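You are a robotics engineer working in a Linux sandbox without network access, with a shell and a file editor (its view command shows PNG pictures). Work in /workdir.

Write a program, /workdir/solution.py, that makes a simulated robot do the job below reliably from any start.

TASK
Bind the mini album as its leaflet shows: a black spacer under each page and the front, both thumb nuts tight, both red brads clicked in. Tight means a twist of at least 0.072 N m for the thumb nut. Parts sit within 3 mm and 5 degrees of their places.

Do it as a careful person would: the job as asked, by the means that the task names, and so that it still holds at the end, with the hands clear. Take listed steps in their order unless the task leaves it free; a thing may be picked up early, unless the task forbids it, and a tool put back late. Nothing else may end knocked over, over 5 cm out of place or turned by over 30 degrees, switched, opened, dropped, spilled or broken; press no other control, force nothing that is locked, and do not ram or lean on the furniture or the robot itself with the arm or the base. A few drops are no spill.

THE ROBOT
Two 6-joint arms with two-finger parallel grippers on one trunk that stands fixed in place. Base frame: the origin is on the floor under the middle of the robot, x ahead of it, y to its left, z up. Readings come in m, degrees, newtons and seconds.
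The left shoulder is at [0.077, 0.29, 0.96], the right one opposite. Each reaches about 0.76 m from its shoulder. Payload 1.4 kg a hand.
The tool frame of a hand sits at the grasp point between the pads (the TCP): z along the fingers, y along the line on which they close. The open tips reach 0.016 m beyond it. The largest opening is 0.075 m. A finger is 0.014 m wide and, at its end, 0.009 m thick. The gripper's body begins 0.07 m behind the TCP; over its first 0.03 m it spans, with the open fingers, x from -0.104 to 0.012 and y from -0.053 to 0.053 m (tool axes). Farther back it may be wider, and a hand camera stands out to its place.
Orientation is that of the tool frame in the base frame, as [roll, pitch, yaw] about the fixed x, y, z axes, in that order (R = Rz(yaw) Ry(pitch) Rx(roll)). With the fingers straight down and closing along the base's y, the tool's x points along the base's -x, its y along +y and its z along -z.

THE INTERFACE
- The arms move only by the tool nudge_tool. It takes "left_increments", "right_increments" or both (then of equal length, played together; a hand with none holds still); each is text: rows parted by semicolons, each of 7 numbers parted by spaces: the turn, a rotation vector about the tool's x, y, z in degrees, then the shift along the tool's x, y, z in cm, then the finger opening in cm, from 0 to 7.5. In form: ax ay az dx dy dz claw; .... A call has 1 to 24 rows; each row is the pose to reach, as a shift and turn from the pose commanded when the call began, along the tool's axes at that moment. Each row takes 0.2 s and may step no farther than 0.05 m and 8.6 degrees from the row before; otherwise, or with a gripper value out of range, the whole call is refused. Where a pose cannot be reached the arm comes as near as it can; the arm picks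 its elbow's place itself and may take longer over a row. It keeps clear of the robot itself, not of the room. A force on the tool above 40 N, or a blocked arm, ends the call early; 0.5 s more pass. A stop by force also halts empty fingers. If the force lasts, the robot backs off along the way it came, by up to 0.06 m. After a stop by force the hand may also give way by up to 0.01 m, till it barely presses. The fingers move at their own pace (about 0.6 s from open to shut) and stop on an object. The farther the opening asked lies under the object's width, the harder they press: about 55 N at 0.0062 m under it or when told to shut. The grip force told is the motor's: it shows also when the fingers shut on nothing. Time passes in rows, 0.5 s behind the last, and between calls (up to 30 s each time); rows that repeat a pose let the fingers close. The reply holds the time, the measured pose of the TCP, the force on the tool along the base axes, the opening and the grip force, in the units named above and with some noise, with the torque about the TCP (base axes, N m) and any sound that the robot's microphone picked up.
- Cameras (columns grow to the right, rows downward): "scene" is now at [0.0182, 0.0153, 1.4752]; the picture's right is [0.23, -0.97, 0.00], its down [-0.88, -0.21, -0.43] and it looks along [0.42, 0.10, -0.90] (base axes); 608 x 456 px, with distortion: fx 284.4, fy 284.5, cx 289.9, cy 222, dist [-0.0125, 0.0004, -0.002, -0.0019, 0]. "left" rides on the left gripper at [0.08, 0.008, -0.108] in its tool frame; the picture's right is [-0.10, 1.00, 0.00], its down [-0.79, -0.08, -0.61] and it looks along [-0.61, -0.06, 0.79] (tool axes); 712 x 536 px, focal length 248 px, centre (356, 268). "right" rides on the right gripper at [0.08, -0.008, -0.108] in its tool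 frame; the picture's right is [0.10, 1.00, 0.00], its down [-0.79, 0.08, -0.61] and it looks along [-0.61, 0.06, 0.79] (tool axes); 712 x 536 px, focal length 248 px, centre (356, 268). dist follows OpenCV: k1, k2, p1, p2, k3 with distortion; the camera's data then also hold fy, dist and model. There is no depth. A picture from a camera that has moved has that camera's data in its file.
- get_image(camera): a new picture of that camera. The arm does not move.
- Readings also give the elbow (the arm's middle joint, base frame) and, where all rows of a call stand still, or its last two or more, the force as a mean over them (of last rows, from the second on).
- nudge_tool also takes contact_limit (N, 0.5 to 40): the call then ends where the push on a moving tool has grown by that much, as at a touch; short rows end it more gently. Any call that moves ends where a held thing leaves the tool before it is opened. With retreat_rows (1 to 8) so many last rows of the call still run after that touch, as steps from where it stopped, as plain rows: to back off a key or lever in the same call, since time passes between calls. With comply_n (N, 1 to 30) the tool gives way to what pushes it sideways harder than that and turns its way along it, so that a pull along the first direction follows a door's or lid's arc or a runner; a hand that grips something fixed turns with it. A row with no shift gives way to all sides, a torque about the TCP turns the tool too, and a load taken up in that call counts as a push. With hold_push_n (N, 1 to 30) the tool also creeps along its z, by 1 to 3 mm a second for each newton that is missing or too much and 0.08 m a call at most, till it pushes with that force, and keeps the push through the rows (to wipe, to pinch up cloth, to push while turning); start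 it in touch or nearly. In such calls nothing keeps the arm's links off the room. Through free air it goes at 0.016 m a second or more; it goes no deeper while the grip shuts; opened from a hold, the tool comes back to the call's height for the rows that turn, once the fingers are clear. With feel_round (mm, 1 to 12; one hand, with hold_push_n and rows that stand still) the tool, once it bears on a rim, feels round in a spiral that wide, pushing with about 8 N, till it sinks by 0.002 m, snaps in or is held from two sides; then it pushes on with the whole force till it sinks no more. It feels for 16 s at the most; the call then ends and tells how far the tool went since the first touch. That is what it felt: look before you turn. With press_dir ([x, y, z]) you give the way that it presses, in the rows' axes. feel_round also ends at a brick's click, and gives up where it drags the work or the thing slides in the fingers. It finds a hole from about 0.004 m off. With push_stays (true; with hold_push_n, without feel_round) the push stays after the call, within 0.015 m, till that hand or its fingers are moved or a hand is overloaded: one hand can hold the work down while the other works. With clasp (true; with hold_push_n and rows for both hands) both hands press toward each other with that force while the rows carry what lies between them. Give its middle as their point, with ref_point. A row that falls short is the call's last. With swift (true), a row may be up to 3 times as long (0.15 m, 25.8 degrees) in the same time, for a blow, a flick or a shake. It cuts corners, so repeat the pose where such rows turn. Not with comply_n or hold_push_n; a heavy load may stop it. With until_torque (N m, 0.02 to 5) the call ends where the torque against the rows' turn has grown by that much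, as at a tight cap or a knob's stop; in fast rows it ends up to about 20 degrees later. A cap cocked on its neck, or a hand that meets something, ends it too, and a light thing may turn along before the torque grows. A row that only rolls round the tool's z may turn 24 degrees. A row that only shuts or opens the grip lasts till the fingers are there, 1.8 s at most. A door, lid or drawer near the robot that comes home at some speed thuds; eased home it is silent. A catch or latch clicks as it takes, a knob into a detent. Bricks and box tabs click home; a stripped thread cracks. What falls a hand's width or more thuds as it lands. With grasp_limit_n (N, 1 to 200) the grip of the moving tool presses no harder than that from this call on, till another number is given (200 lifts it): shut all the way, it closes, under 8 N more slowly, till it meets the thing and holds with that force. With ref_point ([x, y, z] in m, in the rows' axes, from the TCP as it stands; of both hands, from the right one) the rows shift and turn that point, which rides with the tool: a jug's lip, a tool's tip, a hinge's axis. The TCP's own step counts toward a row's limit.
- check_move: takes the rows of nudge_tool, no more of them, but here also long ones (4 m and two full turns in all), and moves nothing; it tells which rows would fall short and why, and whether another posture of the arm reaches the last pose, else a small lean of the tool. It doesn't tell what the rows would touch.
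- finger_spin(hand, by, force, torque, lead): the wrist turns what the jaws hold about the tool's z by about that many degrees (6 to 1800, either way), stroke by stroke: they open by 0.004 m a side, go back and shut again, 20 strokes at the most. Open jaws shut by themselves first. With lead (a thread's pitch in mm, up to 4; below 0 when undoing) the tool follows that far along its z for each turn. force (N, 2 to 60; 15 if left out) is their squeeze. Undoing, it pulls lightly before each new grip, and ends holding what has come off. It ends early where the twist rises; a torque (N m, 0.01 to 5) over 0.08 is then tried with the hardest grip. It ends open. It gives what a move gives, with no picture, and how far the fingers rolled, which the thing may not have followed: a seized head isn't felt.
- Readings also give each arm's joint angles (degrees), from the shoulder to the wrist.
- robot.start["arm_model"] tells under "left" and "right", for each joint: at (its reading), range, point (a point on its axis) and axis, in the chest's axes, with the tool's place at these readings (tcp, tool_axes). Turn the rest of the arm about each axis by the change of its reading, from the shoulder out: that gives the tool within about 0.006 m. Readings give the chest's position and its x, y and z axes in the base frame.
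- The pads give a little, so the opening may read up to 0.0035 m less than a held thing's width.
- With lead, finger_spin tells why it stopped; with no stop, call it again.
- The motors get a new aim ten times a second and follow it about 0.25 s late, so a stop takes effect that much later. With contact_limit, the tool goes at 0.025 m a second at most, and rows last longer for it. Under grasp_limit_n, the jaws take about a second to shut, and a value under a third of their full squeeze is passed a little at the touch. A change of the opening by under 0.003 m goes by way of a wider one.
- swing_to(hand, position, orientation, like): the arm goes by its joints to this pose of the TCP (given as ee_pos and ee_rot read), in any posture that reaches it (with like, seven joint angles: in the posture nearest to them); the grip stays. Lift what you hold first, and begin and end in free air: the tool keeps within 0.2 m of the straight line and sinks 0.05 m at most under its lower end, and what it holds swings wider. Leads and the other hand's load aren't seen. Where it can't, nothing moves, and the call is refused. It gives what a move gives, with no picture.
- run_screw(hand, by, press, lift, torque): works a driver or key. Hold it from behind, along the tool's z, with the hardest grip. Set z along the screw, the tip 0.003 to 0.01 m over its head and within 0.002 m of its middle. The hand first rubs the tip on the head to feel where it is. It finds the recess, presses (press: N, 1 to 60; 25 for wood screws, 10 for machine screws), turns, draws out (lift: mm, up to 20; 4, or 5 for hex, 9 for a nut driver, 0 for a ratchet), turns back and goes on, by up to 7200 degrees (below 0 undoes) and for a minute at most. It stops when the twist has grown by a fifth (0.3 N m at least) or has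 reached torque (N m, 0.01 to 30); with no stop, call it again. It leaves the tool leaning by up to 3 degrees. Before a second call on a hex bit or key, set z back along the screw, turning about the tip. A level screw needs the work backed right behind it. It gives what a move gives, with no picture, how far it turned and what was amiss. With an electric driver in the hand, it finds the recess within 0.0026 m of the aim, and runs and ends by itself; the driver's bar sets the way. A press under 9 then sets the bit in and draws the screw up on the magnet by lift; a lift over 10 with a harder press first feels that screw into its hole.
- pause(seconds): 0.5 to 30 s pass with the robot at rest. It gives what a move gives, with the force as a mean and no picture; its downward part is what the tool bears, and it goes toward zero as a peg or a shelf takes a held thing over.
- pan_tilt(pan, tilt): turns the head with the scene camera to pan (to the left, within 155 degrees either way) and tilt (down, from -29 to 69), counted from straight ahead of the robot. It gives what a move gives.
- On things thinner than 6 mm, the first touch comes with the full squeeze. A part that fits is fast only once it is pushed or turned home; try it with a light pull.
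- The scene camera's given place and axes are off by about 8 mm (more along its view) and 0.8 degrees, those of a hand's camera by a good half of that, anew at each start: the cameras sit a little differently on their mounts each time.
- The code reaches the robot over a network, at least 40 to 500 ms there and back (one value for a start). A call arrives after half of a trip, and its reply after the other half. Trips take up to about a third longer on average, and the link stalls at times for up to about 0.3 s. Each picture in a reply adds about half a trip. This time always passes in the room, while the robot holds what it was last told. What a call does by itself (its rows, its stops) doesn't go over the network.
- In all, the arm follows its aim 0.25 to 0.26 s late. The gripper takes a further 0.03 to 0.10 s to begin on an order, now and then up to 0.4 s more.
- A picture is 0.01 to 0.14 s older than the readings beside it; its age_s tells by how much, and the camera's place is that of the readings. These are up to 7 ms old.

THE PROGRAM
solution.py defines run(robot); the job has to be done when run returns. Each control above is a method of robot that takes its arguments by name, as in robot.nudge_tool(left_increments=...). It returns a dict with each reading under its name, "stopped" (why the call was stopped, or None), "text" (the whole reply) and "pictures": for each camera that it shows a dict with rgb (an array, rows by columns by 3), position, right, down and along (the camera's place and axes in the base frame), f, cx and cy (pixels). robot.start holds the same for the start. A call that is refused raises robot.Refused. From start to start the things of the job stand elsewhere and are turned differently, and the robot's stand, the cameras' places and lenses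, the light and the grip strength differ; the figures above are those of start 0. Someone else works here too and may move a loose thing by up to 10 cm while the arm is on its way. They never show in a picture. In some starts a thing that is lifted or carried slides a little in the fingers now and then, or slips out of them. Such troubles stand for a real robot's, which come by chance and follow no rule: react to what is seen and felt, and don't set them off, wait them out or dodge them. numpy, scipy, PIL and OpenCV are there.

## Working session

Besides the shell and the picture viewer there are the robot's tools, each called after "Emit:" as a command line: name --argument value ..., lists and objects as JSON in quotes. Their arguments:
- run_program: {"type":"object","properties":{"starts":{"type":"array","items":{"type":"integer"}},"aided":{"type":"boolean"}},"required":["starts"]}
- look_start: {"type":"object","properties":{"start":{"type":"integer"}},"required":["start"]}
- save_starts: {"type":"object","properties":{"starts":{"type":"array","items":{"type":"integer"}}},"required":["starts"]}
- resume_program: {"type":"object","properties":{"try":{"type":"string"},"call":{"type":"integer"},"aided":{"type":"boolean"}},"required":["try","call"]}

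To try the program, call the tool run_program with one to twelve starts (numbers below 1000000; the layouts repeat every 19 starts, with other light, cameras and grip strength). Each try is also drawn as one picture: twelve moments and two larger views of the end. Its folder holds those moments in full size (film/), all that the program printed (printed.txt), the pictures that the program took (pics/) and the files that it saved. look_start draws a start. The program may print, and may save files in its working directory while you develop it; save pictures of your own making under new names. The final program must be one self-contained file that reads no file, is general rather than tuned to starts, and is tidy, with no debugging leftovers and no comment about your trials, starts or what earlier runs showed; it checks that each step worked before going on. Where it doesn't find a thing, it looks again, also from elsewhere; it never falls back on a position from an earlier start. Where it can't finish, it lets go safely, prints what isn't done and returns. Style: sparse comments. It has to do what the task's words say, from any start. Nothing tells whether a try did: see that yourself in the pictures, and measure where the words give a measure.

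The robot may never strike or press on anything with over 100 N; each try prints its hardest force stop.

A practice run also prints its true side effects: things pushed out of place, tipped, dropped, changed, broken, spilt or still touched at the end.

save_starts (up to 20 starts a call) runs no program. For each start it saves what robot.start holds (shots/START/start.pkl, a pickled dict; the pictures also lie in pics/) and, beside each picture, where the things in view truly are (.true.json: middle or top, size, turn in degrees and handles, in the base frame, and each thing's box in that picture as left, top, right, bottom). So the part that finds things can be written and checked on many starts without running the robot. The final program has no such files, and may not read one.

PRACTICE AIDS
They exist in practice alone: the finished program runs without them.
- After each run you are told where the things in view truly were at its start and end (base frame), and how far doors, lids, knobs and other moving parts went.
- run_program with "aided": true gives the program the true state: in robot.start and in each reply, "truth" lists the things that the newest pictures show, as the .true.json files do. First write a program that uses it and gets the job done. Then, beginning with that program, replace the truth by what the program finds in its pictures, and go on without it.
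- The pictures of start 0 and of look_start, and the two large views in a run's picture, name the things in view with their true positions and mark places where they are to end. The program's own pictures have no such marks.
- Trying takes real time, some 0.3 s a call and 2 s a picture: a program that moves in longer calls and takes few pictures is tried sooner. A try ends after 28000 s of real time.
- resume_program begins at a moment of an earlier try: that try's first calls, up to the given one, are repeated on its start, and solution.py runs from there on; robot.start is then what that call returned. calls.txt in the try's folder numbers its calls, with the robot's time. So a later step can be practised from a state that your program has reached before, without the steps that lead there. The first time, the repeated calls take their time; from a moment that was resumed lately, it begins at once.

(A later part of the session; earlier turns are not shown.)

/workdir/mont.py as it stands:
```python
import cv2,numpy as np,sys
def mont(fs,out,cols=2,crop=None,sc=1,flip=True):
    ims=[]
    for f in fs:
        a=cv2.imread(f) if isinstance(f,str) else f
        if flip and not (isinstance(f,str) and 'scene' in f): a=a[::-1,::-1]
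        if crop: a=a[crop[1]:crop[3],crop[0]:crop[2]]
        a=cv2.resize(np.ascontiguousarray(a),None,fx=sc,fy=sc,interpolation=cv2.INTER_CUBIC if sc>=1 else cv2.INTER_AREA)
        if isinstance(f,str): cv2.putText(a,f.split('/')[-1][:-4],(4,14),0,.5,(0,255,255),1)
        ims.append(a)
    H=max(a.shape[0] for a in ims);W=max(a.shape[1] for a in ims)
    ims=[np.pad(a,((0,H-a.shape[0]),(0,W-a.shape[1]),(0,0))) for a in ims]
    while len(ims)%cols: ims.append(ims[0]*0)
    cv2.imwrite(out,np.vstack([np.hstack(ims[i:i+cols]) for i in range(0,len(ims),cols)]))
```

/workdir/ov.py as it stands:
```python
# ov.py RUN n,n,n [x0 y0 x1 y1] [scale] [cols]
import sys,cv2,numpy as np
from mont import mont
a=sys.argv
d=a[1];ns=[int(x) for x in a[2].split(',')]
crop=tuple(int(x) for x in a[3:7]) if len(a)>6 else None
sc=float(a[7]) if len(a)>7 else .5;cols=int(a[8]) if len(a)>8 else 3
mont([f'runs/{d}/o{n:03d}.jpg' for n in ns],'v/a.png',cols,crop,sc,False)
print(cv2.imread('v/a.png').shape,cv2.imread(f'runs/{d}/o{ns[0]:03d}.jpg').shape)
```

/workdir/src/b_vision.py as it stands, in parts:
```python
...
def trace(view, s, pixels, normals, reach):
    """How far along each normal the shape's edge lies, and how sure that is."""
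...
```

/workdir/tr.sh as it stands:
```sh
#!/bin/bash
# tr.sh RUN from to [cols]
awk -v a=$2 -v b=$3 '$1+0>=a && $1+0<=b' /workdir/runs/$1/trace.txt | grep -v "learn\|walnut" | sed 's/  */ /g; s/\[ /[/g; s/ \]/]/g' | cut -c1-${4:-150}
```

View /workdir/v/a.png

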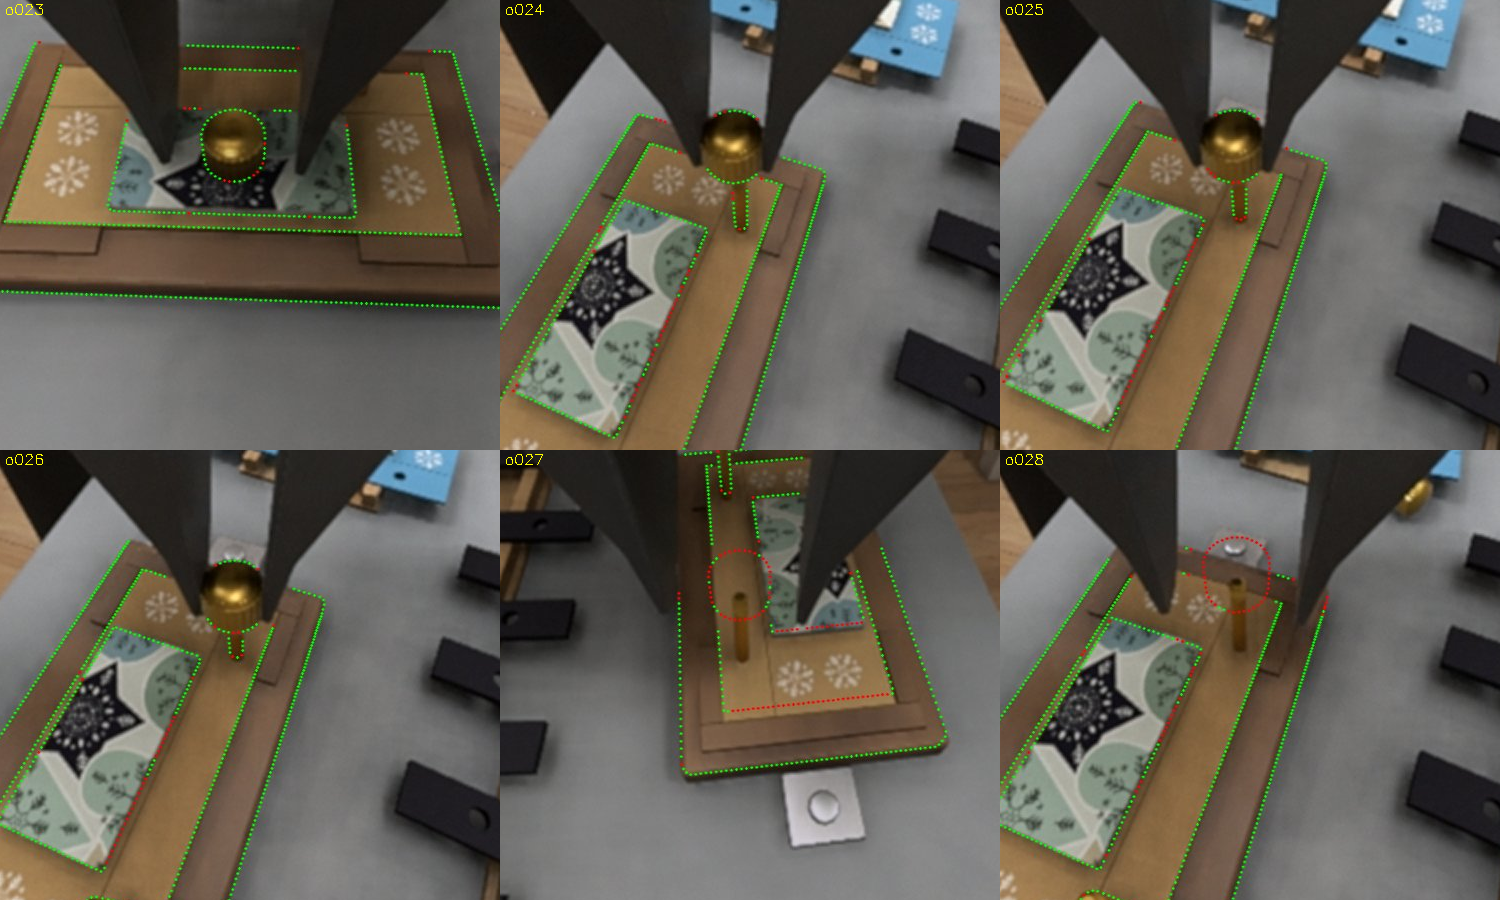

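```bash
cd /workdir && grep -n "====" runs/013_start11/trace.txt runs/013_start18/trace.txt runs/013_start16/trace.txt | cut -c1-90 | awk 'NR<=6 || /start18/ && c++<5 || /start16/ && d++<5'; t=$(grep "click_in ====" runs/013_start11/trace.txt | head -1 | awk '{print $1}'); ./tr.sh 013_start11 $t $((t+130)) 200 | head -110
```

```text
runs/013_start11/trace.txt:49:   66  bind ==== spacer call 27
runs/013_start11/trace.txt:103:  132  bind ==== front call 63
runs/013_start11/trace.txt:171:  200  click_in ==== brad call 95
runs/013_start11/trace.txt:257:  299  click_in ==== brad call 139
runs/013_start11/trace.txt:268:  309  click_in ==== brad call 144
runs/013_start18/trace.txt:49:   65  bind ==== spacer call 27
runs/013_start18/trace.txt:206:  226  bind ==== front call 88
runs/013_start18/trace.txt:260:  279  click_in ==== brad call 118
runs/013_start18/trace.txt:350:  380  click_in ==== brad call 165
runs/013_start16/trace.txt:49:   65  bind ==== spacer call 28
runs/013_start16/trace.txt:104:  118  bind ==== front call 55
runs/013_start16/trace.txt:236:  249  click_in ==== brad call 108
runs/013_start16/trace.txt:312:  314  click_in ==== brad call 148
runs/013_start16/trace.txt:385:  381  click_in ==== brad call 192
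 200 go -> [378. -35. 802.] x2 off [1.49 -2.57 2.08] [-0.41 -0.16 -0.19] F [-0.1, 0.7, -0.7] w 66.8
 200 o033 black 0.93 520 [0.69 1.25 1.61 -0.3 -0.87 -0.33] 
 200 seated -> True [0.06 0.48 1.58 -0.25 -0.23 -0.26]
 200 click_in ==== brad call 95
 200 plan -> brad cost 41 right grip [-9. -4. 16.] tilt 52
 205 go -> [379. -38. 865.] x1 off [-0.94 1.09 0.48] [0.07 0.05 -0.02] F [-1.3, 0.0, -1.0] w 66.8
 209 go -> [250. 370. 1000.] x1 off [-1.28 -0.09 0.52] [0.21 -0.44 -0.47] F [-1.2, -1.1, -1.0] w 66.8
 213 go -> [693. -25. 823.] x1 off [1.1 -0.36 1.75] [0.28 -0.37 -0.59] F [-14.1, -6.1, 0.9] w 32.6
 215 go -> [693. -25. 812.] x1 off [-1.92 1.45 -1.35] [-0.32 0.45 0.29] F [-10.1, -4.2, 0.6] w 32.6
 215 o034 pine 0.95 221 [0.02 0.02 0.08 0.51 0.12 0.16] (2 fits)
 215 o034 red 1.0 32 [0.44 0.12 -0.32 -0.01 0.01 0.] 
 215 sight_knob -> True [704.8 -21.5 747.3] yaw 0.0 lean 0.0 sd [1.37 0.66 0.65]
 217 go -> [696. -25. 781.] x1 off [0.99 -0.54 0.5] [0.23 -0.17 0.39] F [-14.5, -5.2, 1.4] w 32.6
 217 o035 red 1.0 32 [0.07 0.3 0.43 -0.02 0.02 -0.] 
 217 sight_knob -> True [704.4 -21.5 747.8] yaw 0.0 lean 0.0 sd [1.23 0.62 0.44]
 219 go -> [696. -25. 771.] x1 off [-0.99 -0.93 -1.33] [-0.09 0.22 -0.25] F [9.0, 2.7, -1.1] w 32.6
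 219 o036 red 1.0 31 [-1.24 0.45 1.08 -0.01 0.02 0.] 
 219 sight_knob -> True [703.6 -21.1 748.6] yaw 0.0 lean 0.0 sd [1.17 0.59 0.33]
 221 go -> [695. -25. 765.] x1 off [0.3 0.69 -0.14] [-0.02 -0.07 -0.03] F [-5.8, -2.9, 1.1] w 32.6
 221 o037 red 0.97 32 [-2.49 -1.44 0.12 0. -0. 0.] 
 221 sight_knob -> True [703.4 -21.4 748.5] yaw 0.0 lean 0.0 sd [1.14 0.57 0.29]
 223 grip -> w 13.5 f 49.8
 223 plan -> None
 223 plan -> None
 223 plan -> None
 223 plan -> None
 223 plan -> brad cost 38 right grip [-9. -3. 16.] tilt 52
 223 plan -> brad cost 35 right grip [-9. -3. 16.] tilt 52
 223 plan -> brad cost 33 right grip [-9. -3. 16.] tilt 52
 223 plan -> brad cost 32 right grip [-9. -3. 16.] tilt 52
 223 plan -> brad cost 32 right grip [-9. -3. 16.] tilt 52
 242 play -> False off [3.86 -0.43 -0.92] [0.27 -0.19 -0.56] F [4.4, 2.0, 1.0] M [-0.03, 0.0, 0.06] w 13.4 f 3.0 
 244 tow -> [707.7 -69.2 747.4] yaw 0.0 lean 0.0
 246 go -> [659. -39. 777.] x2 off [-2.59 -1.14 -5.66] [-0.32 0.73 0.] F [-0.1, -0.2, -1.4] w 13.4
 248 go -> [657. -40. 823.] x1 off [1.57 0.74 3.22] [0.27 -0.63 0.03] F [0.8, 0.9, -1.3] w 13.4
 251 go -> [332. -16. 823.] x1 off [-1.12 1.88 1.96] [0.07 -0.04 0.48] F [1.8, 0.8, -0.8] w 13.4
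 252 go -> [332. -16. 794.] x1 off [-0.83 -1.79 -2.15] [-0.2 0.2 -0.36] F [0.3, 1.2, 0.6] w 13.4
 252 o038 red 0.88 17 [0. 0.01 0.38 -0.05 0. -0.] 
 252 check -> [0.68 -0.01 13.28 -0.72 0.2 74.42]
 255 go -> [332. -16. 788.] x1 off [0.02 -0.87 0.02] [-0.19 0.18 -0.06] F [0.1, 0.2, 1.3] w 13.4
 255 o039 red 0.82 17 [0. -0. 0.36 -0.03 -0. -0.] 
 255 check -> [0.91 -0.79 9.88 -0.3 0.18 74.57]
 255 feel sway [1.2 2.2]
 261 play -> False off [0.22 -0.41 -0.96] [-0.18 -0.05 0.08] F [-0.1, -0.2, 1.0] M [-0.01, 0.02, 0.0] w 13.4 f 0.3 
 261 o040 red 0.94 16 [0. -0. 0.66 0.02 0.01 0.] 
 261 check -> [0.29 -0.55 1.02 -0.13 0.14 74.78]
 264 TEXT heard: snap
 264 play -> False off [-0.17 -0.57 -1.62] [0.04 -0. 0.18] F [0.3, -0.4, 6.0] M [-0.08, 0.05, 0.04] w 13.4 f 3.0 
 264 o041 red 0.88 16 [-0.01 -0. 0.48 0.02 -0.08 0.] 
 264 check -> [0.53 -0.91 -0.58 -0.05 1.16 75.41]
 268 play -> False off [0.32 -1.69 -1.55] [0.02 -0.2 0.23] F [-1.3, -2.2, 6.6] M [-0.03, -0.04, 0.01] w 13.4 f 6.0 
 268 o042 red 0.94 16 [-0.01 0.01 0.65 -0.05 -0.02 0.] 
 268 check -> [1.44 -3.34 -0.42 -1.07 1.35 76.22]
 272 play -> False off [0.15 -3.76 -1.57] [-0.53 -0.5 0.36] F [-0.5, -1.4, 11.8] M [-0.05, -0.02, 0.03] w 13.4 f 10.0 
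 272 o043 red 0.88 17 [-0. -0.02 0.45 0. -0.1 0.] 
 272 check -> [2.15 -5.24 -0.24 -1.62 0.86 76.27]
 276 play -> False off [1.12 -6.24 -3.08] [-0.29 -0.81 0.03] F [-6.0, -6.0, 19.2] M [-0.1, -0.15, -0.09] w 13.4 f 15.0 
 276 o044 red 0.88 17 [0. -0.02 0.51 0.04 -0.04 -0.] 
 276 check -> [1.34 -6.32 -3.13 -0.77 -0.5 74.65]
 279 play -> False off [-0.6 -8.01 -5.24] [-1.16 -0.88 0.58] F [-4.1, -3.5, 20.1] M [0.06, -0.18, -0.07] w 13.4 f 20.0 
 279 o045 red 0.94 17 [0.01 -0.04 0.46 0.01 -0.06 0.] 
 279 check -> [-0.44 -8.35 -5.43 -1.57 0. 75.2]
 279 play TROUBLE a move was refused: row 1 steps farther than a row can; nothing moved
 279 click_in TROUBLE a move was refused: row 1 steps farther than a row can; nothing moved
 279 recover brad
 284 TEXT heard: pop
 284 go -> [326. -22. 823.] x1 off [1.23 1.18 1.11] [0.92 -1.62 -1.15] F [2.0, 2.8, -3.6] w 13.4
 288 go -> [660. -41. 823.] x1 off [-2.63 4.13 -5.71] [0.72 -1.05 -0.79] F [-10.8, -4.6, 1.5] w 13.4
 289 go -> [660. -41. 777.] x1 off [-0.1 0.07 2.2] [0.13 -0.34 -0.29] F [3.6, 2.7, 0.2] w 13.4
 292 o046 red 0.88 17 [-0.01 -0. 0.51 0.04 -0.1 0.] 
 292 go -> [660. -41. 765.] x2 off [4.38 2.27 4.4] [0.68 -1.4 0.11] F [2.4, 0.6, 2.1] w 13.4
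 295 grip -> w 23.5 f 0.1
 297 go -> [665. -38. 794.] x2 off [-0.42 0.17 -0.6] [-0.15 0.05 0.04] F [10.5, 3.9, -2.9] w 23.5
 299 go -> [664. -38. 835.] x1 off [-0.95 -0.31 -1.15] [-0. 0. 0.06] F [-0.1, 1.0, -0.7] w 23.5
 299 recover -> [667.7 -37.5 748.5] yaw 0.0 lean 0.0
 299 click_in ==== brad call 139
 299 plan -> brad cost 28 right grip [-7. -3. 17.] tilt 44
 302 go -> [660. -41. 811.] x1 off [0.31 0.55 1.58] [0.06 -0.16 -0.06] F [-5.7, -2.8, -0.5] w 32.4
 302 o047 pine 0.82 210 [-0.3 -0.57 -0.45 -0.1 0.1 -0.19] (2 fits)
 302 o047 red 0.44 32 [-0.24 -2.34 0.92 0. 0. 0.] 
 302 sight_knob -> False [671.9 -32.3 746.9] yaw 0.0 lean 0.0 sd [2. 2. 1.]
 302 find brad
 305 go -> [661. -40. 865.] x1 off [1.28 0.2 3.97] [0.2 -0.13 -0.25] F [13.2, 5.5, 0.2] w 32.4
 309 go -> [250. -370. 1000.] x1 off [1.49 -3.06 -0.85] [-0.17 -0. 0.72] F [1.4, 1.0, 0.5] w 32.4
 309 o048 pine 0.79 52 [-1.79 -0.84 0.21 0. -0.02 -0.74] (4 fits)
 309 find -> [675.1 -34.8 750.8] yaw 0.0 lean 0.0
 309 click_in ==== brad call 144
 309 plan -> brad cost 35 right grip [-8. -3. 17.] tilt 47
 318 go -> [667. -38. 823.] x1 off [1.76 -1.52 -2.88] [0.08 0.08 -0.83] F [-12.4, -5.8, 0.7] w 32.4
 320 go -> [667. -38. 813.] x1 off [-1.67 -0.32 -1.83] [-0.13 0.32 0.62] F [1.2, 0.3, 0.3] w 32.4
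 320 o049 pine 0.76 219 [-0.29 -0.69 -0.51 -0.09 0.04 -0.01] (2 fits)
 320 o049 red 0.42 33 [0.25 -2.26 3.12 0. -0.01 0.] 
 320 sight_knob -> False [672.4 -32.5 746.3] yaw 0.0 lean 0.0 sd [2. 2. 1.]
 320 find brad
 323 go -> [665. -39. 865.] x1 off [0.74 -0.06 4.34] [-0.06 -0.35 0.09] F [13.4, 5.2, 0.3] w 32.4
 327 go -> [250. -370. 1000.] x1 off [-1.94 1.68 -0.34] [0.21 -0. -0.08] F [-2.8, 2.8, -2.5] w 32.4
```

```bash
cd /workdir && ./tr.sh 013_start18 279 362 170 | grep -v "^ *[0-9]* go \|plan -> None" | head -60; echo; ./tr.sh 013_start16 249 300 170 | grep -v "^ *[0-9]* go " | head -40; grep -h "TEXT" runs/013_start*/trace.txt | awk '{$1="";print}' | cut -c1-100 | sort | uniq -c | sort -rn | head -20
```

```text
 279 o048 black 0.94 488 [0.62 0.37 0.72 -0.19 -0.22 -0.01] 
 279 seated -> True [0.42 -0.4 0.43 -0.1 -0.14 -0.07]
 279 click_in ==== brad call 118
 279 plan -> brad cost 34 left grip [-9. 4. 16.] tilt 52
 287 o049 pine 0.98 174 [0.02 -0.03 0.04 -0.13 0.03 0.05] (2 fits)
 287 o049 red 1.0 33 [0.76 -0.5 -0.27 0.01 0. 0.] 
 287 sight_knob -> True [663.8 -10.1 744.7] yaw 0.0 lean 0.0 sd [1.35 0.8 0.61]
 290 o050 red 1.0 33 [1.65 -1.13 -0.73 -0. 0.03 0.] 
 290 sight_knob -> True [664.2 -10.5 744.3] yaw 0.0 lean 0.0 sd [1.21 0.74 0.41]
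 291 o051 red 1.0 33 [0.04 -0.39 0.58 -0.02 -0.01 0.] 
 291 sight_knob -> True [663.8 -10.5 744.8] yaw 0.0 lean 0.0 sd [1.11 0.71 0.31]
 296 o052 red 1.0 32 [-0.57 0.6 0.48 -0.02 -0.03 0.] 
 296 sight_knob -> True [663.7 -10.2 745.1] yaw 0.0 lean 0.0 sd [1.08 0.68 0.27]
 298 grip -> w 13.3 f 50.8
 298 plan -> brad cost 50 right grip [-9. -4. 16.] tilt 52
 298 plan -> brad cost 43 right grip [-9. -4. 16.] tilt 52
 298 plan -> brad cost 41 right grip [-9. -4. 16.] tilt 52
 320 play -> False off [-0.9 1.21 -1.04] [-0.1 0.37 -0.2] F [4.1, -2.0, 0.4] M [-0.01, -0.05, 0.0] w 13.3 f 3.0 
 322 tow -> [674.6 -6. 744.7] yaw 0.0 lean 0.0
 330 o053 red 0.94 17 [-0.02 -0.01 0.38 -0.05 -0.09 0.] 
 330 check -> [-0.23 1.19 14.34 0.08 0.62 15.22]
 332 o054 red 0.94 17 [-0.01 -0.01 0.4 -0.04 -0.06 -0.] 
 332 check -> [-1.09 1.1 9.19 0.13 0.37 15.45]
 332 feel sway [1.2 2.2]
 338 play -> False off [1.77 -1.08 2.64] [0.01 -0.57 -0.] F [-1.2, 3.5, -0.5] M [-0.06, -0.1, -0.05] w 13.3 f 0.3 
 338 o055 red 0.82 17 [-0.02 -0.02 0.57 -0.01 -0.06 -0.] 
 338 check -> [2.14 -0.6 4.55 0.02 -0.62 15.39]
 338 feel sway [2.2 1.2]
 345 play -> False off [0.77 -0.36 -0.06] [-0.11 0.05 -0.05] F [-2.2, 1.8, -1.5] M [-0.06, -0.06, 0.09] w 13.3 f 0.3 
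 345 o056 red 0.94 17 [-0.01 -0.03 0.48 0.04 -0.02 0.] 
 345 check -> [0.5 -0.34 2.12 -0.11 0.06 15.38]
 348 TEXT heard: snap
 348 play -> False off [0.22 0.42 -0.38] [-0.02 0.21 0.27] F [1.2, -1.0, -0.7] M [-0.08, -0.08, -0.11] w 13.3 f 3.0 
 348 o057 red 0.88 17 [-0. -0.03 0.68 0.09 0.07 0.] 
 348 check -> [0.37 0.23 -0.08 0.04 0.4 15.65]
 351 play -> False off [0.36 0.46 -1.43] [0.13 0.25 0.2] F [-1.2, 0.1, 7.5] M [0.08, 0.06, 0.06] w 13.3 f 6.0 
 351 o058 red 0.88 17 [-0.01 0. 0.25 -0.08 -0.09 -0.] 
 351 check -> [0.35 0.17 -0.69 0.11 -0.06 15.56]
 354 play -> False off [-0.44 -0.37 -1.74] [0.11 0.46 0.19] F [0.0, 2.3, 10.9] M [0.02, -0.05, -0.07] w 13.3 f 10.0 
 354 o059 red 0.76 17 [-0. 0.02 0.36 -0.08 -0.08 -0.] 
 354 check -> [-0.08 -0.06 -0.75 0.15 0.12 15.57]
 357 play -> False off [-1.86 -0.44 -2.41] [0.33 0.71 0.07] F [0.4, 1.1, 13.4] M [-0.14, -0.19, 0.01] w 13.3 f 15.0 
 357 o060 red 0.94 17 [-0.01 0. 0.29 -0.1 -0.09 -0.] 
 357 check -> [0.09 0.04 -0.56 0.47 0.62 15.53]
 361 TEXT stopped in row 8 (left hand): the arm was blocked (hand on something outside); the commanded pose is now the measured one
 361 STOPPED stopped in row 8 (left hand): the arm was blocked (hand on something outside); the commanded pose is now the measured one
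 361 play TROUBLE the left arm was stopped: stopped in row 8 (left hand): the arm was blocked (hand on something outside); the commanded pose is now the measured one
 361 click_in TROUBLE the left arm was stopped: stopped in row 8 (left hand): the arm was blocked (hand on something outside); the commanded pose is now the measured one
 361 recover brad

 249 o044 black 0.93 509 [0.77 -0.22 1.33 -0.4 -0.69 0.45] 
 249 seated -> True [0.98 -0.06 0.65 -0.49 -0.39 0.52]
 249 click_in ==== brad call 108
 249 plan -> brad cost 28 left grip [-7. 4. 17.] tilt 44
 256 o045 pine 0.98 216 [0.02 0.02 0.01 -0.08 -0. 0.02] (2 fits)
 256 o045 red 1.0 35 [0.38 -0.17 -0.15 0. 0.01 -0.] 
 256 sight_knob -> True [647.4 -13.1 767.3] yaw 0.0 lean 0.0 sd [1.1 0.69 0.77]
 259 o046 red 1.0 34 [-0.33 0.22 -0.57 0.01 0. -0.] 
 259 sight_knob -> True [647.6 -13.2 766.7] yaw 0.0 lean 0.0 sd [1.05 0.66 0.59]
 260 o047 red 1.0 35 [-0.02 0.37 0.12 0.01 0.02 -0.] 
 260 sight_knob -> True [647.7 -13. 766.8] yaw 0.0 lean 0.0 sd [1.02 0.65 0.47]
 264 o048 red 1.0 35 [-0.88 0.73 0.87 0.02 0.02 -0.] 
 264 sight_knob -> True [647.6 -12.7 767.2] yaw 0.0 lean 0.0 sd [1. 0.64 0.41]
 266 grip -> w 13.1 f 48.2
 266 plan -> brad cost 33 right grip [-8. -3. 17.] tilt 44
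 266 tow -> [672.9 -56. 767.3] yaw 0.0 lean 0.0
 275 o049 red 0.8 20 [0.03 0.04 -0.61 0.03 0.04 0.] 
 275 check -> [-0.22 0.13 13.5 0.04 0.62 15.18]
 277 o050 red 0.9 20 [-0.04 -0.08 -0.5 0.09 0.04 -0.] 
 277 check -> [1.75 0.76 9.01 0.2 0.12 15.39]
 277 feel sway [1.2 2.2]
 284 play -> False off [0.96 -2.01 1.04] [0.15 -0.68 -0.16] F [-1.7, 0.5, 2.0] M [0.02, 0.02, -0.02] w 13.1 f 0.3 
 284 o051 red 0.85 20 [0.01 0. -0.32 0.05 0.05 -0.] 
 284 check -> [0.83 -1.86 4.22 0.08 -0.65 15.15]
 287 TEXT heard: snap
 287 play -> False off [0.34 -1.71 -0.08] [-0.09 -0.3 0.03] F [1.2, -0.8, 0.7] M [-0.07, 0.06, -0.04] w 13.1 f 3.0 
 287 o052 red 0.8 20 [0.01 0.02 -0.45 0.05 0.03 -0.] 
 287 check -> [0.73 -0.89 0.41 -0.05 -0.18 15.45]
 290 play -> False off [-0.1 -1.09 -1.19] [-0.02 -0.09 -0.11] F [-1.1, 1.6, 4.2] M [-0.07, -0.09, -0.01] w 13.1 f 6.0 
 290 o053 red 0.8 20 [0.02 0.04 -0.66 0.01 -0.01 0.] 
 290 check -> [0.34 -0.48 -0.53 0.07 -0.1 15.36]
 293 play -> False off [-1.04 -0.7 -1.49] [0.28 0.16 0.03] F [1.9, -1.6, 7.0] M [-0.01, -0.02, -0.03] w 13.1 f 10.0 
 293 o054 red 0.75 20 [0.02 0.04 -0.69 0.01 0. 0.] 
 293 check -> [-0.22 -0.09 -0.67 0.38 0.04 15.47]
 297 play -> False off [-1.85 -0.37 -2.5] [0.69 0.31 0.04] F [0.9, -2.0, 10.1] M [-0.09, -0.09, 0.08] w 13.1 f 15.0 
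 297 o055 red 0.9 20 [0.01 0.01 -0.44 0.04 0.01 0.] 
 297 check -> [0.06 0.17 -0.61 1.04 0.07 15.43]
 300 TEXT stopped in row 8 (left hand): the arm was blocked (hand on something outside); the commanded pose is now the measured one
 300 STOPPED stopped in row 8 (left hand): the arm was blocked (hand on something outside); the commanded pose is now the measured one
 300 play TROUBLE the left arm was stopped: stopped in row 8 (left hand): the arm was blocked (hand on something outside); the commanded pose is now the measured one
      4  TEXT heard: snap
      2  TEXT stopped in row 8 (left hand): the arm was blocked (hand on something outside); the commanded p
      2  TEXT heard: pop
      1  TEXT stopped in row 8 (left hand): the arm was blocked; the commanded pose is now the measured one
      1  TEXT stopped in row 7 (left hand): the force on the tool passed its limit at 54 N (the readings are
      1  TEXT stopped in row 5 (left hand): the force on the tool passed its limit at 47 N (the readings are
      1  TEXT stopped in row 5 (left hand): the force on the tool passed its limit at 45 N (the readings are
      1  TEXT stopped in row 5 (left hand): the force on the tool passed its limit at 44 N (the readings are
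      1  TEXT stopped in row 5 (left hand): the force on the tool passed its limit at 42 N (the readings are
```

```bash
cd /workdir && cat > an50.py <<'EOF'
import re,glob,sys,numpy as np,collections
def arr(s): return np.array([float(x) for x in re.findall(r'-?\d+\.?\d*(?:e-?\d+)?',s)])
runs=sys.argv[1]
ST=collections.defaultdict(list)
for f in sorted(glob.glob(f'runs/{runs}_start*/trace.txt')):
    name=None;last=None;sw=None;out=[];t0=0
    for l in open(f):
        w=l.split()
        if len(w)<2 or not w[0].isdigit(): continue
        t=int(w[0])
        if '====' in l:
            if name and out: print('  ',name,t-t0,'s',' '.join(out))
            else:
                if not name: print(f)
            name=w[3];out=[];last=None;sw=None;t0=t
        if name in('nut','brad'): continue
        if w[1]=='feel': sw=tuple(arr(l.split('sway')[1]).tolist())
        if w[1]=='check' and w[2]=='->':
            a=arr(l.split('->')[1]).reshape(2,3);d=-a[:,2].max()
            if sw:
                stage=0 if last<2 else 1
                ok=d>(2 if stage==0 else 10.3)
                ST[(stage,'spacer' if name=='spacer' else 'page',sw)].append(ok)
            out.append(('%s>'%(str(sw).replace(' ','').replace('.0','')) if sw else '')+'%.1f'%d);last=d;sw=None
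    if out: print('  ',name,t-t0,'s',' '.join(out))
for k in sorted(ST): print(k,sum(ST[k]),'/',len(ST[k]))
EOF
python3 an50.py 013 | cut -c1-260
```

```text
runs/013_start0/trace.txt
runs/013_start10/trace.txt
   spacer 63 s -15.9 -3.4 (0,2.5)>-1.0 (1.5,2.5)>6.3 (0,2.5)>13.9 32.1
   blue 68 s -14.1 -3.9 (1.5,2.5)>5.7 (1.5,2.5)>6.9 (2.5,1.5)>14.5 30.1
   spacer 73 s -12.5 -5.3 (2.5,0)>-0.1 (2.5,1.5)>6.5 (2.5,1.5)>15.2 27.5
   red 65 s -14.3 -3.1 (2.5,0)>5.8 (1.5,2.5)>13.8 19.7
   spacer 76 s -13.5 -1.9 (0,2.5)>-1.3 (1.2,1)>-1.1 (0,2.5)>2.9 (2.5,1.5)>13.1 18.1
   cream 53 s -17.9 -3.7 (1.2,1)>6.6 (1.2,1)>14.2 17.8
   spacer 66 s -12.5 -2.6 (2.5,0)>3.5 (2.5,1.5)>12.3 17.2
   green 117 s -15.6 -4.3 (1.2,1)>-1.1 (0,2.5)>2.2 (1.2,1)>5.4 (0,2.5)>6.4 (2.5,1.5)>7.8 (2.5,0)>5.3 (2.5,1.5)>6.2 (1.2,1)>6.1 (0,2.5)>7.0 (1.2,1)>6.2 (1.2,1)>8.1
runs/013_start11/trace.txt
   spacer 66 s -15.2 -4.9 (2.5,0)>4.8 (2.5,1.5)>6.2 (1.2,1)>13.7 30.8
   front 68 s -13.7 -4.4 (2.5,1.5)>5.8 (2.5,0)>6.4 (0,2.5)>6.7 (2.5,0)>6.2 (0,2.5)>13.9 31.0
runs/013_start13/trace.txt
   spacer 51 s -10.9 -4.1 (0,2.5)>-0.0 (1.2,1)>4.7 (1.5,2.5)>12.6 31.9
   blue 50 s -13.0 -4.2 (1.5,2.5)>3.5 (2.5,0)>6.6 (1.5,2.5)>14.2 27.1
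   spacer 69 s -14.6 -3.0 (0,2.5)>-1.4 (1.5,2.5)>-2.0 (0,2.5)>-1.6 (2.5,1.5)>-1.7 (2.5,1.5)>3.8 (1.5,2.5)>10.8 23.8
   red 43 s -15.6 -4.0 (0,2.5)>4.1 (1.2,1)>12.9 25.1
   spacer 47 s -11.5 -4.8 (2.5,0)>8.2 (2.5,0)>14.0
   cream 45 s -16.8 -3.2 (1.5,2.5)>4.3 (1.5,2.5)>13.4 17.5
   spacer 142 s -15.4 -5.3 (2.5,1.5)>-1.2 (1.5,2.5)>4.9 (0,2.5)>5.1 (0,2.5)>4.9 (0,2.5)>4.9 (1.5,2.5)>4.3 (0,2.5)>4.8 (1.5,2.5)>4.6 (0,2.5)>4.5 (0,2.5)>4.4 (2.5,1.5)>4.1 (2.5,1.5)>4.2 (2.5,0)>4.7 (2.5,1.5)>5.0 (1.2,1)>5.4 (0,2.5)>5.1 (0,2.5)>5.3 (1.2,1)>12.5
   green 60 s -13.8 -3.2 (1.5,2.5)>-1.2 (0,2.5)>5.8 (1.2,1)>5.8 (1.2,1)>5.4 (1.2,1)>11.6
   spacer 106 s -12.7 -4.8 (1.5,2.5)>-1.8 (1.2,1)>-1.5 (0,2.5)>4.0 (2.5,0)>9.3 (2.5,1.5)>4.0 (1.5,2.5)>8.5 (2.5,1.5)>4.4 (1.2,1)>4.9 (1.2,1)>4.4 (2.5,0)>4.5 (0,2.5)>4.9 (2.5,0)>4.8 (1.5,2.5)>5.0
runs/013_start15/trace.txt
runs/013_start16/trace.txt
   spacer 53 s -14.5 -4.2 (0,2.5)>-0.3 (0,2.5)>4.9 (1.2,1)>12.6 30.4
   front 131 s -14.1 -4.0 (2.5,0)>-1.0 (2.5,0)>-1.0 (1.2,1)>-0.3 (2.5,1.5)>-0.9 (2.5,0)>-1.0 (2.5,0)>-1.3 (0,2.5)>5.6 (2.5,0)>6.7 (1.2,1)>6.7 (2.5,0)>6.5 (1.5,2.5)>6.7 (2.5,0)>6.1 (2.5,0)>6.0 (1.2,1)>6.1 (2.5,1.5)>6.0 (2.5,0)>14.0 31.7
runs/013_start18/trace.txt
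   spacer 161 s -12.7 -3.1 (2.5,0)>-0.4 (2.5,0)>-0.1 (2.5,0)>-0.6 (2.5,0)>-1.0 (1.2,1)>-0.2 (2.5,0)>2.4 (0,2.5)>7.8 (2.5,1.5)>7.3 (2.5,1.5)>7.4 (0,2.5)>8.0 (0,2.5)>7.9 (0,2.5)>7.8 (1.5,2.5)>7.5 (2.5,0)>7.9 (1.5,2.5)>7.5 (0,2.5)>7.8 (1.2,1)>7.5 (1.5,2.5)>7.8 (2
   front 53 s -12.8 -3.9 (1.5,2.5)>3.5 (0,2.5)>7.7 (1.5,2.5)>12.2 30.4
runs/013_start2/trace.txt
   spacer 50 s -15.7 -4.3 (1.5,2.5)>4.8 (2.5,1.5)>12.6 29.2
   blue 233 s -14.8 -3.8 (1.2,1)>-1.1 (1.2,1)>-0.6 (1.2,1)>-0.7 (1.2,1)>-0.7 (1.2,1)>-2.2 (1.2,1)>-1.1 (1.2,1)>-0.0 (1.5,2.5)>-1.4 (1.5,2.5)>-1.2 (2.5,0)>-1.7 (2.5,0)>-1.0 (1.5,2.5)>-1.6 (0,2.5)>1.4 (0,2.5)>-0.1 (2.5,1.5)>-2.5 (2.5,0)>-1.2 (0,2.5)>-0.1 (2.5,0)
   blue 37 s -14.7 -3.0 (1.5,2.5)>2.9 (2.5,1.5)>11.8 28.6
   spacer 56 s -13.8 -3.1 (0,2.5)>0.4 (2.5,0)>4.7 (2.5,1.5)>14.2 26.4
   red 52 s -17.4 -3.6 (2.5,0)>6.2 (2.5,1.5)>7.2 (2.5,1.5)>14.5 21.9
   spacer 51 s -14.8 -1.9 (0,2.5)>3.1 (1.5,2.5)>12.9 18.9
   cream 83 s -13.0 -4.6 (2.5,0)>4.7 (2.5,1.5)>6.5 (1.5,2.5)>7.8 (0,2.5)>8.1 (2.5,0)>8.3 (2.5,0)>8.2 (0,2.5)>8.2 (2.5,0)>14.9
   spacer 40 s -11.8 -2.6 (2.5,0)>5.9 (1.5,2.5)>13.9
runs/013_start3/trace.txt
runs/013_start6/trace.txt
   spacer 55 s -18.6 -3.6 (1.2,1)>5.6 (2.5,0)>13.0 27.6
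   blue 152 s -12.2 -1.9 (2.5,0)>-1.8 (2.5,1.5)>-1.0 (1.2,1)>-1.0 (1.5,2.5)>-0.9 (1.5,2.5)>-1.3 (1.5,2.5)>-1.2 (1.5,2.5)>-1.1 (2.5,1.5)>-1.2 (0,2.5)>-0.7 (2.5,1.5)>-1.1 (0,2.5)>-0.8 (1.5,2.5)>-0.8 (2.5,1.5)>-0.9 -10.2 (1.2,1)>6.1 (2.5,0)>6.1 (0,2.5)>17.6 29.2
   spacer 102 s -15.0 -3.5 (1.5,2.5)>-0.7 (1.2,1)>-0.5 (1.5,2.5)>-0.7 (2.5,0)>-0.3 (1.5,2.5)>-0.5 (1.5,2.5)>-0.4 (0,2.5)>4.0 (0,2.5)>11.0 24.5
   red 57 s -15.6 -2.9 (0,2.5)>-0.1 (1.5,2.5)>2.6 (2.5,1.5)>11.9 23.4
   spacer 62 s -15.9 -2.6 (0,2.5)>-2.6 (2.5,1.5)>4.6 (2.5,1.5)>15.0 20.8
   cream 66 s -16.6 -4.0 (1.2,1)>-3.5 (1.5,2.5)>-3.0 (2.5,0)>5.7 (2.5,1.5)>13.6 16.8
   spacer 55 s -14.5 -3.2 (1.5,2.5)>4.5 (2.5,0)>11.8
   green 36 s -15.2 -1.2
runs/013_start8/trace.txt
   spacer 138 s -14.3 -3.7 (0,2.5)>-1.9 (0,2.5)>4.5 (1.2,1)>5.0 (0,2.5)>4.8 (0,2.5)>4.7 (1.5,2.5)>4.5 -5.2 (1.2,1)>-2.0 (2.5,0)>-2.2 (2.5,0)>-1.9 (0,2.5)>3.7 (0,2.5)>4.7 (2.5,0)>4.6 (1.2,1)>4.4 (1.2,1)>4.3 -3.8 (2.5,1.5)>3.8 (0,2.5)>12.9 31.7
   blue 55 s -14.8 -3.9 (0,2.5)>-0.0 (0,2.5)>5.4 (2.5,1.5)>13.9 27.8
   spacer 49 s -11.5 -3.6 (2.5,1.5)>5.3 (1.5,2.5)>14.1 26.7
   red 55 s -14.6 -3.0 (1.2,1)>2.1 (1.5,2.5)>10.1 (2.5,0)>11.1 21.5 24.8
   spacer 43 s -16.1 -2.8 (2.5,0)>7.0 (0,2.5)>13.7 15.6
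   cream 57 s -18.0 -3.0 (2.5,1.5)>4.2 (1.2,1)>7.6 (0,2.5)>5.8 (2.5,1.5)>13.3 17.8
   spacer 149 s -15.9 -3.2 (1.2,1)>-1.2 (1.5,2.5)>-1.3 (0,2.5)>-1.7 (1.5,2.5)>4.7 (0,2.5)>6.0 (2.5,0)>6.4 (2.5,0)>6.0 (2.5,1.5)>5.7 (1.2,1)>5.3 (1.2,1)>5.8 (1.2,1)>5.7 (2.5,0)>5.3 (2.5,0)>5.5 (1.2,1)>5.3 (2.5,0)>5.9 (0,2.5)>5.1 (0,2.5)>5.1 (1.2,1)>5.6 (2.5,1.5
   green 51 s -15.0 -3.1 (2.5,1.5)>-1.1 (2.5,0)>-0.9 (0,2.5)>5.3
(0, 'page', (0.0, 2.5)) 6 / 15
(0, 'page', (1.2, 1.0)) 3 / 18
(0, 'page', (1.5, 2.5)) 6 / 17
(0, 'page', (2.5, 0.0)) 4 / 18
(0, 'page', (2.5, 1.5)) 2 / 10
(0, 'spacer', (0.0, 2.5)) 7 / 17
(0, 'spacer', (1.2, 1.0)) 2 / 8
(0, 'spacer', (1.5, 2.5)) 5 / 12
(0, 'spacer', (2.5, 0.0)) 7 / 15
(0, 'spacer', (2.5, 1.5)) 5 / 7
(1, 'page', (0.0, 2.5)) 2 / 9
(1, 'page', (1.2, 1.0)) 3 / 12
(1, 'page', (1.5, 2.5)) 4 / 8
(1, 'page', (2.5, 0.0)) 3 / 14
(1, 'page', (2.5, 1.5)) 7 / 12
(1, 'spacer', (0.0, 2.5)) 4 / 24
(1, 'spacer', (1.2, 1.0)) 3 / 15
(1, 'spacer', (1.5, 2.5)) 6 / 14
(1, 'spacer', (2.5, 0.0)) 3 / 15
(1, 'spacer', (2.5, 1.5)) 7 / 16
```

```bash
cd /workdir && grep -n "====" runs/013_start2/trace.txt | head -4; ./tr.sh 013_start2 150 250 130 | grep -v " go " | sed 's/play -> False off//; s/F \[.*//' | paste - - - - | cut -c1-250| head -30
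```

```text
65:   70  bind ==== spacer call 28
112:  120  bind ==== blue call 57
329:  353  bind ==== blue call 142
375:  390  bind ==== spacer call 164
 152 o025 blue 0.86 361 [0.03 -0.01 -0.05 -0.13 -0.02 0.03] 	 152 check -> [1.27 1.86 3.75 1.27 1.83 3.71]	 152 feel sway [1.2 1.]	 158  [1.04 0.25 6.52] [-0.07 -0.81 0.35] 
 158 o026 blue 0.83 360 [-0.01 0.02 0. -0.11 -0.06 0.01] 	 158 check -> [0.97 -0.8 0.03 0.96 -0.31 1.11]	 158 feel sway [1.2 1.]	 164  [0.59 0.12 5.61] [0.12 -0.75 0.22] 
 164 o027 blue 0.82 360 [0.05 0.01 -0.06 -0.02 -0.06 0.03] 	 164 check -> [0.74 0.37 -0.45 0.74 0.75 0.63]	 164 feel sway [1.2 1.]	 170  [0.96 -0.5 5.56] [-0.02 -0.79 0.24] 
 170 o028 blue 0.84 360 [-0.01 -0.02 0.01 -0.02 0.04 -0.04] 	 170 check -> [1.22 -0.57 -0.33 1.21 -0.28 0.7]	 170 feel sway [1.2 1.]	 176  [0.5 -0.45 5.54] [0.01 -0.64 0.2] 
 176 o029 blue 0.83 360 [-0.04 0.01 0.08 0.06 0.01 0.05] 	 176 check -> [0.62 -0.46 -0.19 0.61 -0.09 0.68]	 176 feel sway [1.2 1.]	 183  [2.16 -0.86 7.06] [-0.06 -1.03 0.2] 
 183 o030 blue 0.83 360 [0.01 -0.01 -0.02 -0.11 -0.01 -0.04] 	 183 check -> [2.3 -0.74 0.84 2.29 -0.49 2.22]	 183 feel sway [1.2 1.]	 189  [1.04 -0.62 6.21] [-0.11 -0.8 0.08] 
 189 o031 blue 0.83 360 [0.01 -0. -0.02 0.12 0.03 0.02] 	 189 check -> [1.04 -1.07 0.12 1.04 -0.9 1.12]	 189 feel sway [1.2 1.]	 195  [0.22 -1.02 5.08] [-0.03 -0.53 0.09] 
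 195 o032 blue 0.85 358 [0.03 0.02 0. -0.1 -0.09 0.03] 	 195 check -> [0.32 -0.3 -0.82 0.31 -0.09 0.02]	 195 feel sway [1.5 2.5]	 201  [2.07 -0.57 6.32] [0.11 -1.11 0.23] 
 201 o033 blue 0.83 360 [-0.04 -0.01 -0.01 0.07 0.11 -0.04] 	 201 check -> [2.09 -1.12 0.1 2.08 -0.82 1.42]	 201 feel sway [1.5 2.5]	 208  [1.25 -0.99 6.17] [0.1 -0.74 -0.03] 
 208 o034 blue 0.85 357 [-0.03 -0. 0.04 0.04 0.04 0.02] 	 208 check -> [1.49 -0.61 0.25 1.49 -0.61 1.22]	 208 feel sway [2.5 0.]	 214  [1.94 0.55 6.8] [-0.08 -0.92 0.11] 
 214 o035 blue 0.82 361 [0.03 0. -0.04 -0.07 -0.02 -0.02] 	 214 check -> [2.09 -0.04 0.43 2.08 0.11 1.67]	 214 feel sway [2.5 0.]	 220  [0.31 1.72 5.94] [0.06 -0.69 0.25] 
 220 o036 blue 0.83 359 [0.12 0.02 -0.18 -0.05 -0.12 -0.01] 	 220 check -> [0.81 1.72 -0.11 0.8 2.08 1.03]	 220 feel sway [1.5 2.5]	 226  [1.15 0.63 6.61] [0.05 -0.84 0.24] 
 226 o037 blue 0.84 356 [-0.11 -0.02 0.16 0.08 0.1 0.03] 	 226 check -> [1. 0.25 0.68 0.99 0.57 1.62]	 226 feel sway [0. 2.5]	 232  [-0.54 0.31 3.39] [0.11 -0.59 0.23] 
 232 o038 blue 0.82 360 [0.05 -0.02 0.05 0.32 -0.17 0.01] 	 232 check -> [-0.4 0.27 -2.47 -0.41 0.56 -1.45]	 232 feel sway [0. 2.5]	 239  [0.35 -1.14 5.28] [0.06 -0.66 0.14] 
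 239 o039 blue 0.84 358 [-0.03 0.04 -0.03 -0.31 0.13 -0.] 	 239 check -> [0.7 -1.74 -0.58 0.7 -1.57 0.15]	 239 feel sway [2.5 1.5]	 245  [1.37 -0.38 7.38] [0.07 -0.92 0.17] 
 245 o040 blue 0.82 354 [0.01 -0. -0. -0.06 -0. -0.] 	 245 check -> [1.58 -0.22 1.27 1.57 0.02 2.51]	 245 feel sway [2.5 0.]	
```

```bash
cd /workdir && python3 ov.py 013_start2 25,29,34,38 150 100 900 650 1.15 2; grep "walnut" runs/013_start2/trace.txt | awk '$1>150 && $1<250' | cut -c1-100 | head -8; grep "plan" runs/013_start2/trace.txt | head -4
```

```text
(1264, 1724, 3) (842, 1024, 3)
  152     o025 walnut 0.9 222 [ 0.09 -1.66  0.5  -0.38 -0.91 -0.25] 
  158     o026 walnut 0.88 226 [ 0.09  1.09  1.41 -0.35 -0.81 -0.07] 
  164     o027 walnut 0.89 221 [-0.09 -0.66  0.69 -0.66 -0.52 -0.18] 
  170     o028 walnut 0.89 228 [-0.28 -0.15  0.27 -0.68 -0.42 -0.14] 
  176     o029 walnut 0.9 222 [-0.2  -0.29  0.28 -0.6  -0.39 -0.16] 
  183     o030 walnut 0.88 233 [ 0.04 -0.44  0.49 -0.41 -0.5  -0.15] 
  189     o031 walnut 0.9 227 [ 0.17  0.55  0.57 -0.51 -0.4  -0.11] 
  195     o032 walnut 0.89 221 [-0.06 -1.42  0.58 -0.52 -0.41 -0.28] 
   70   plan -> spacer cost 12 right grip [-5.  0. 12.] tilt 20
  120   plan -> blue cost 13 left grip [-3.  0. 11.] tilt 10
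  353   plan -> blue cost 7 left grip [-3.  0. 11.] tilt 10
  390   plan -> spacer cost 18 right grip [-5.  0. 12.] tilt 20
```

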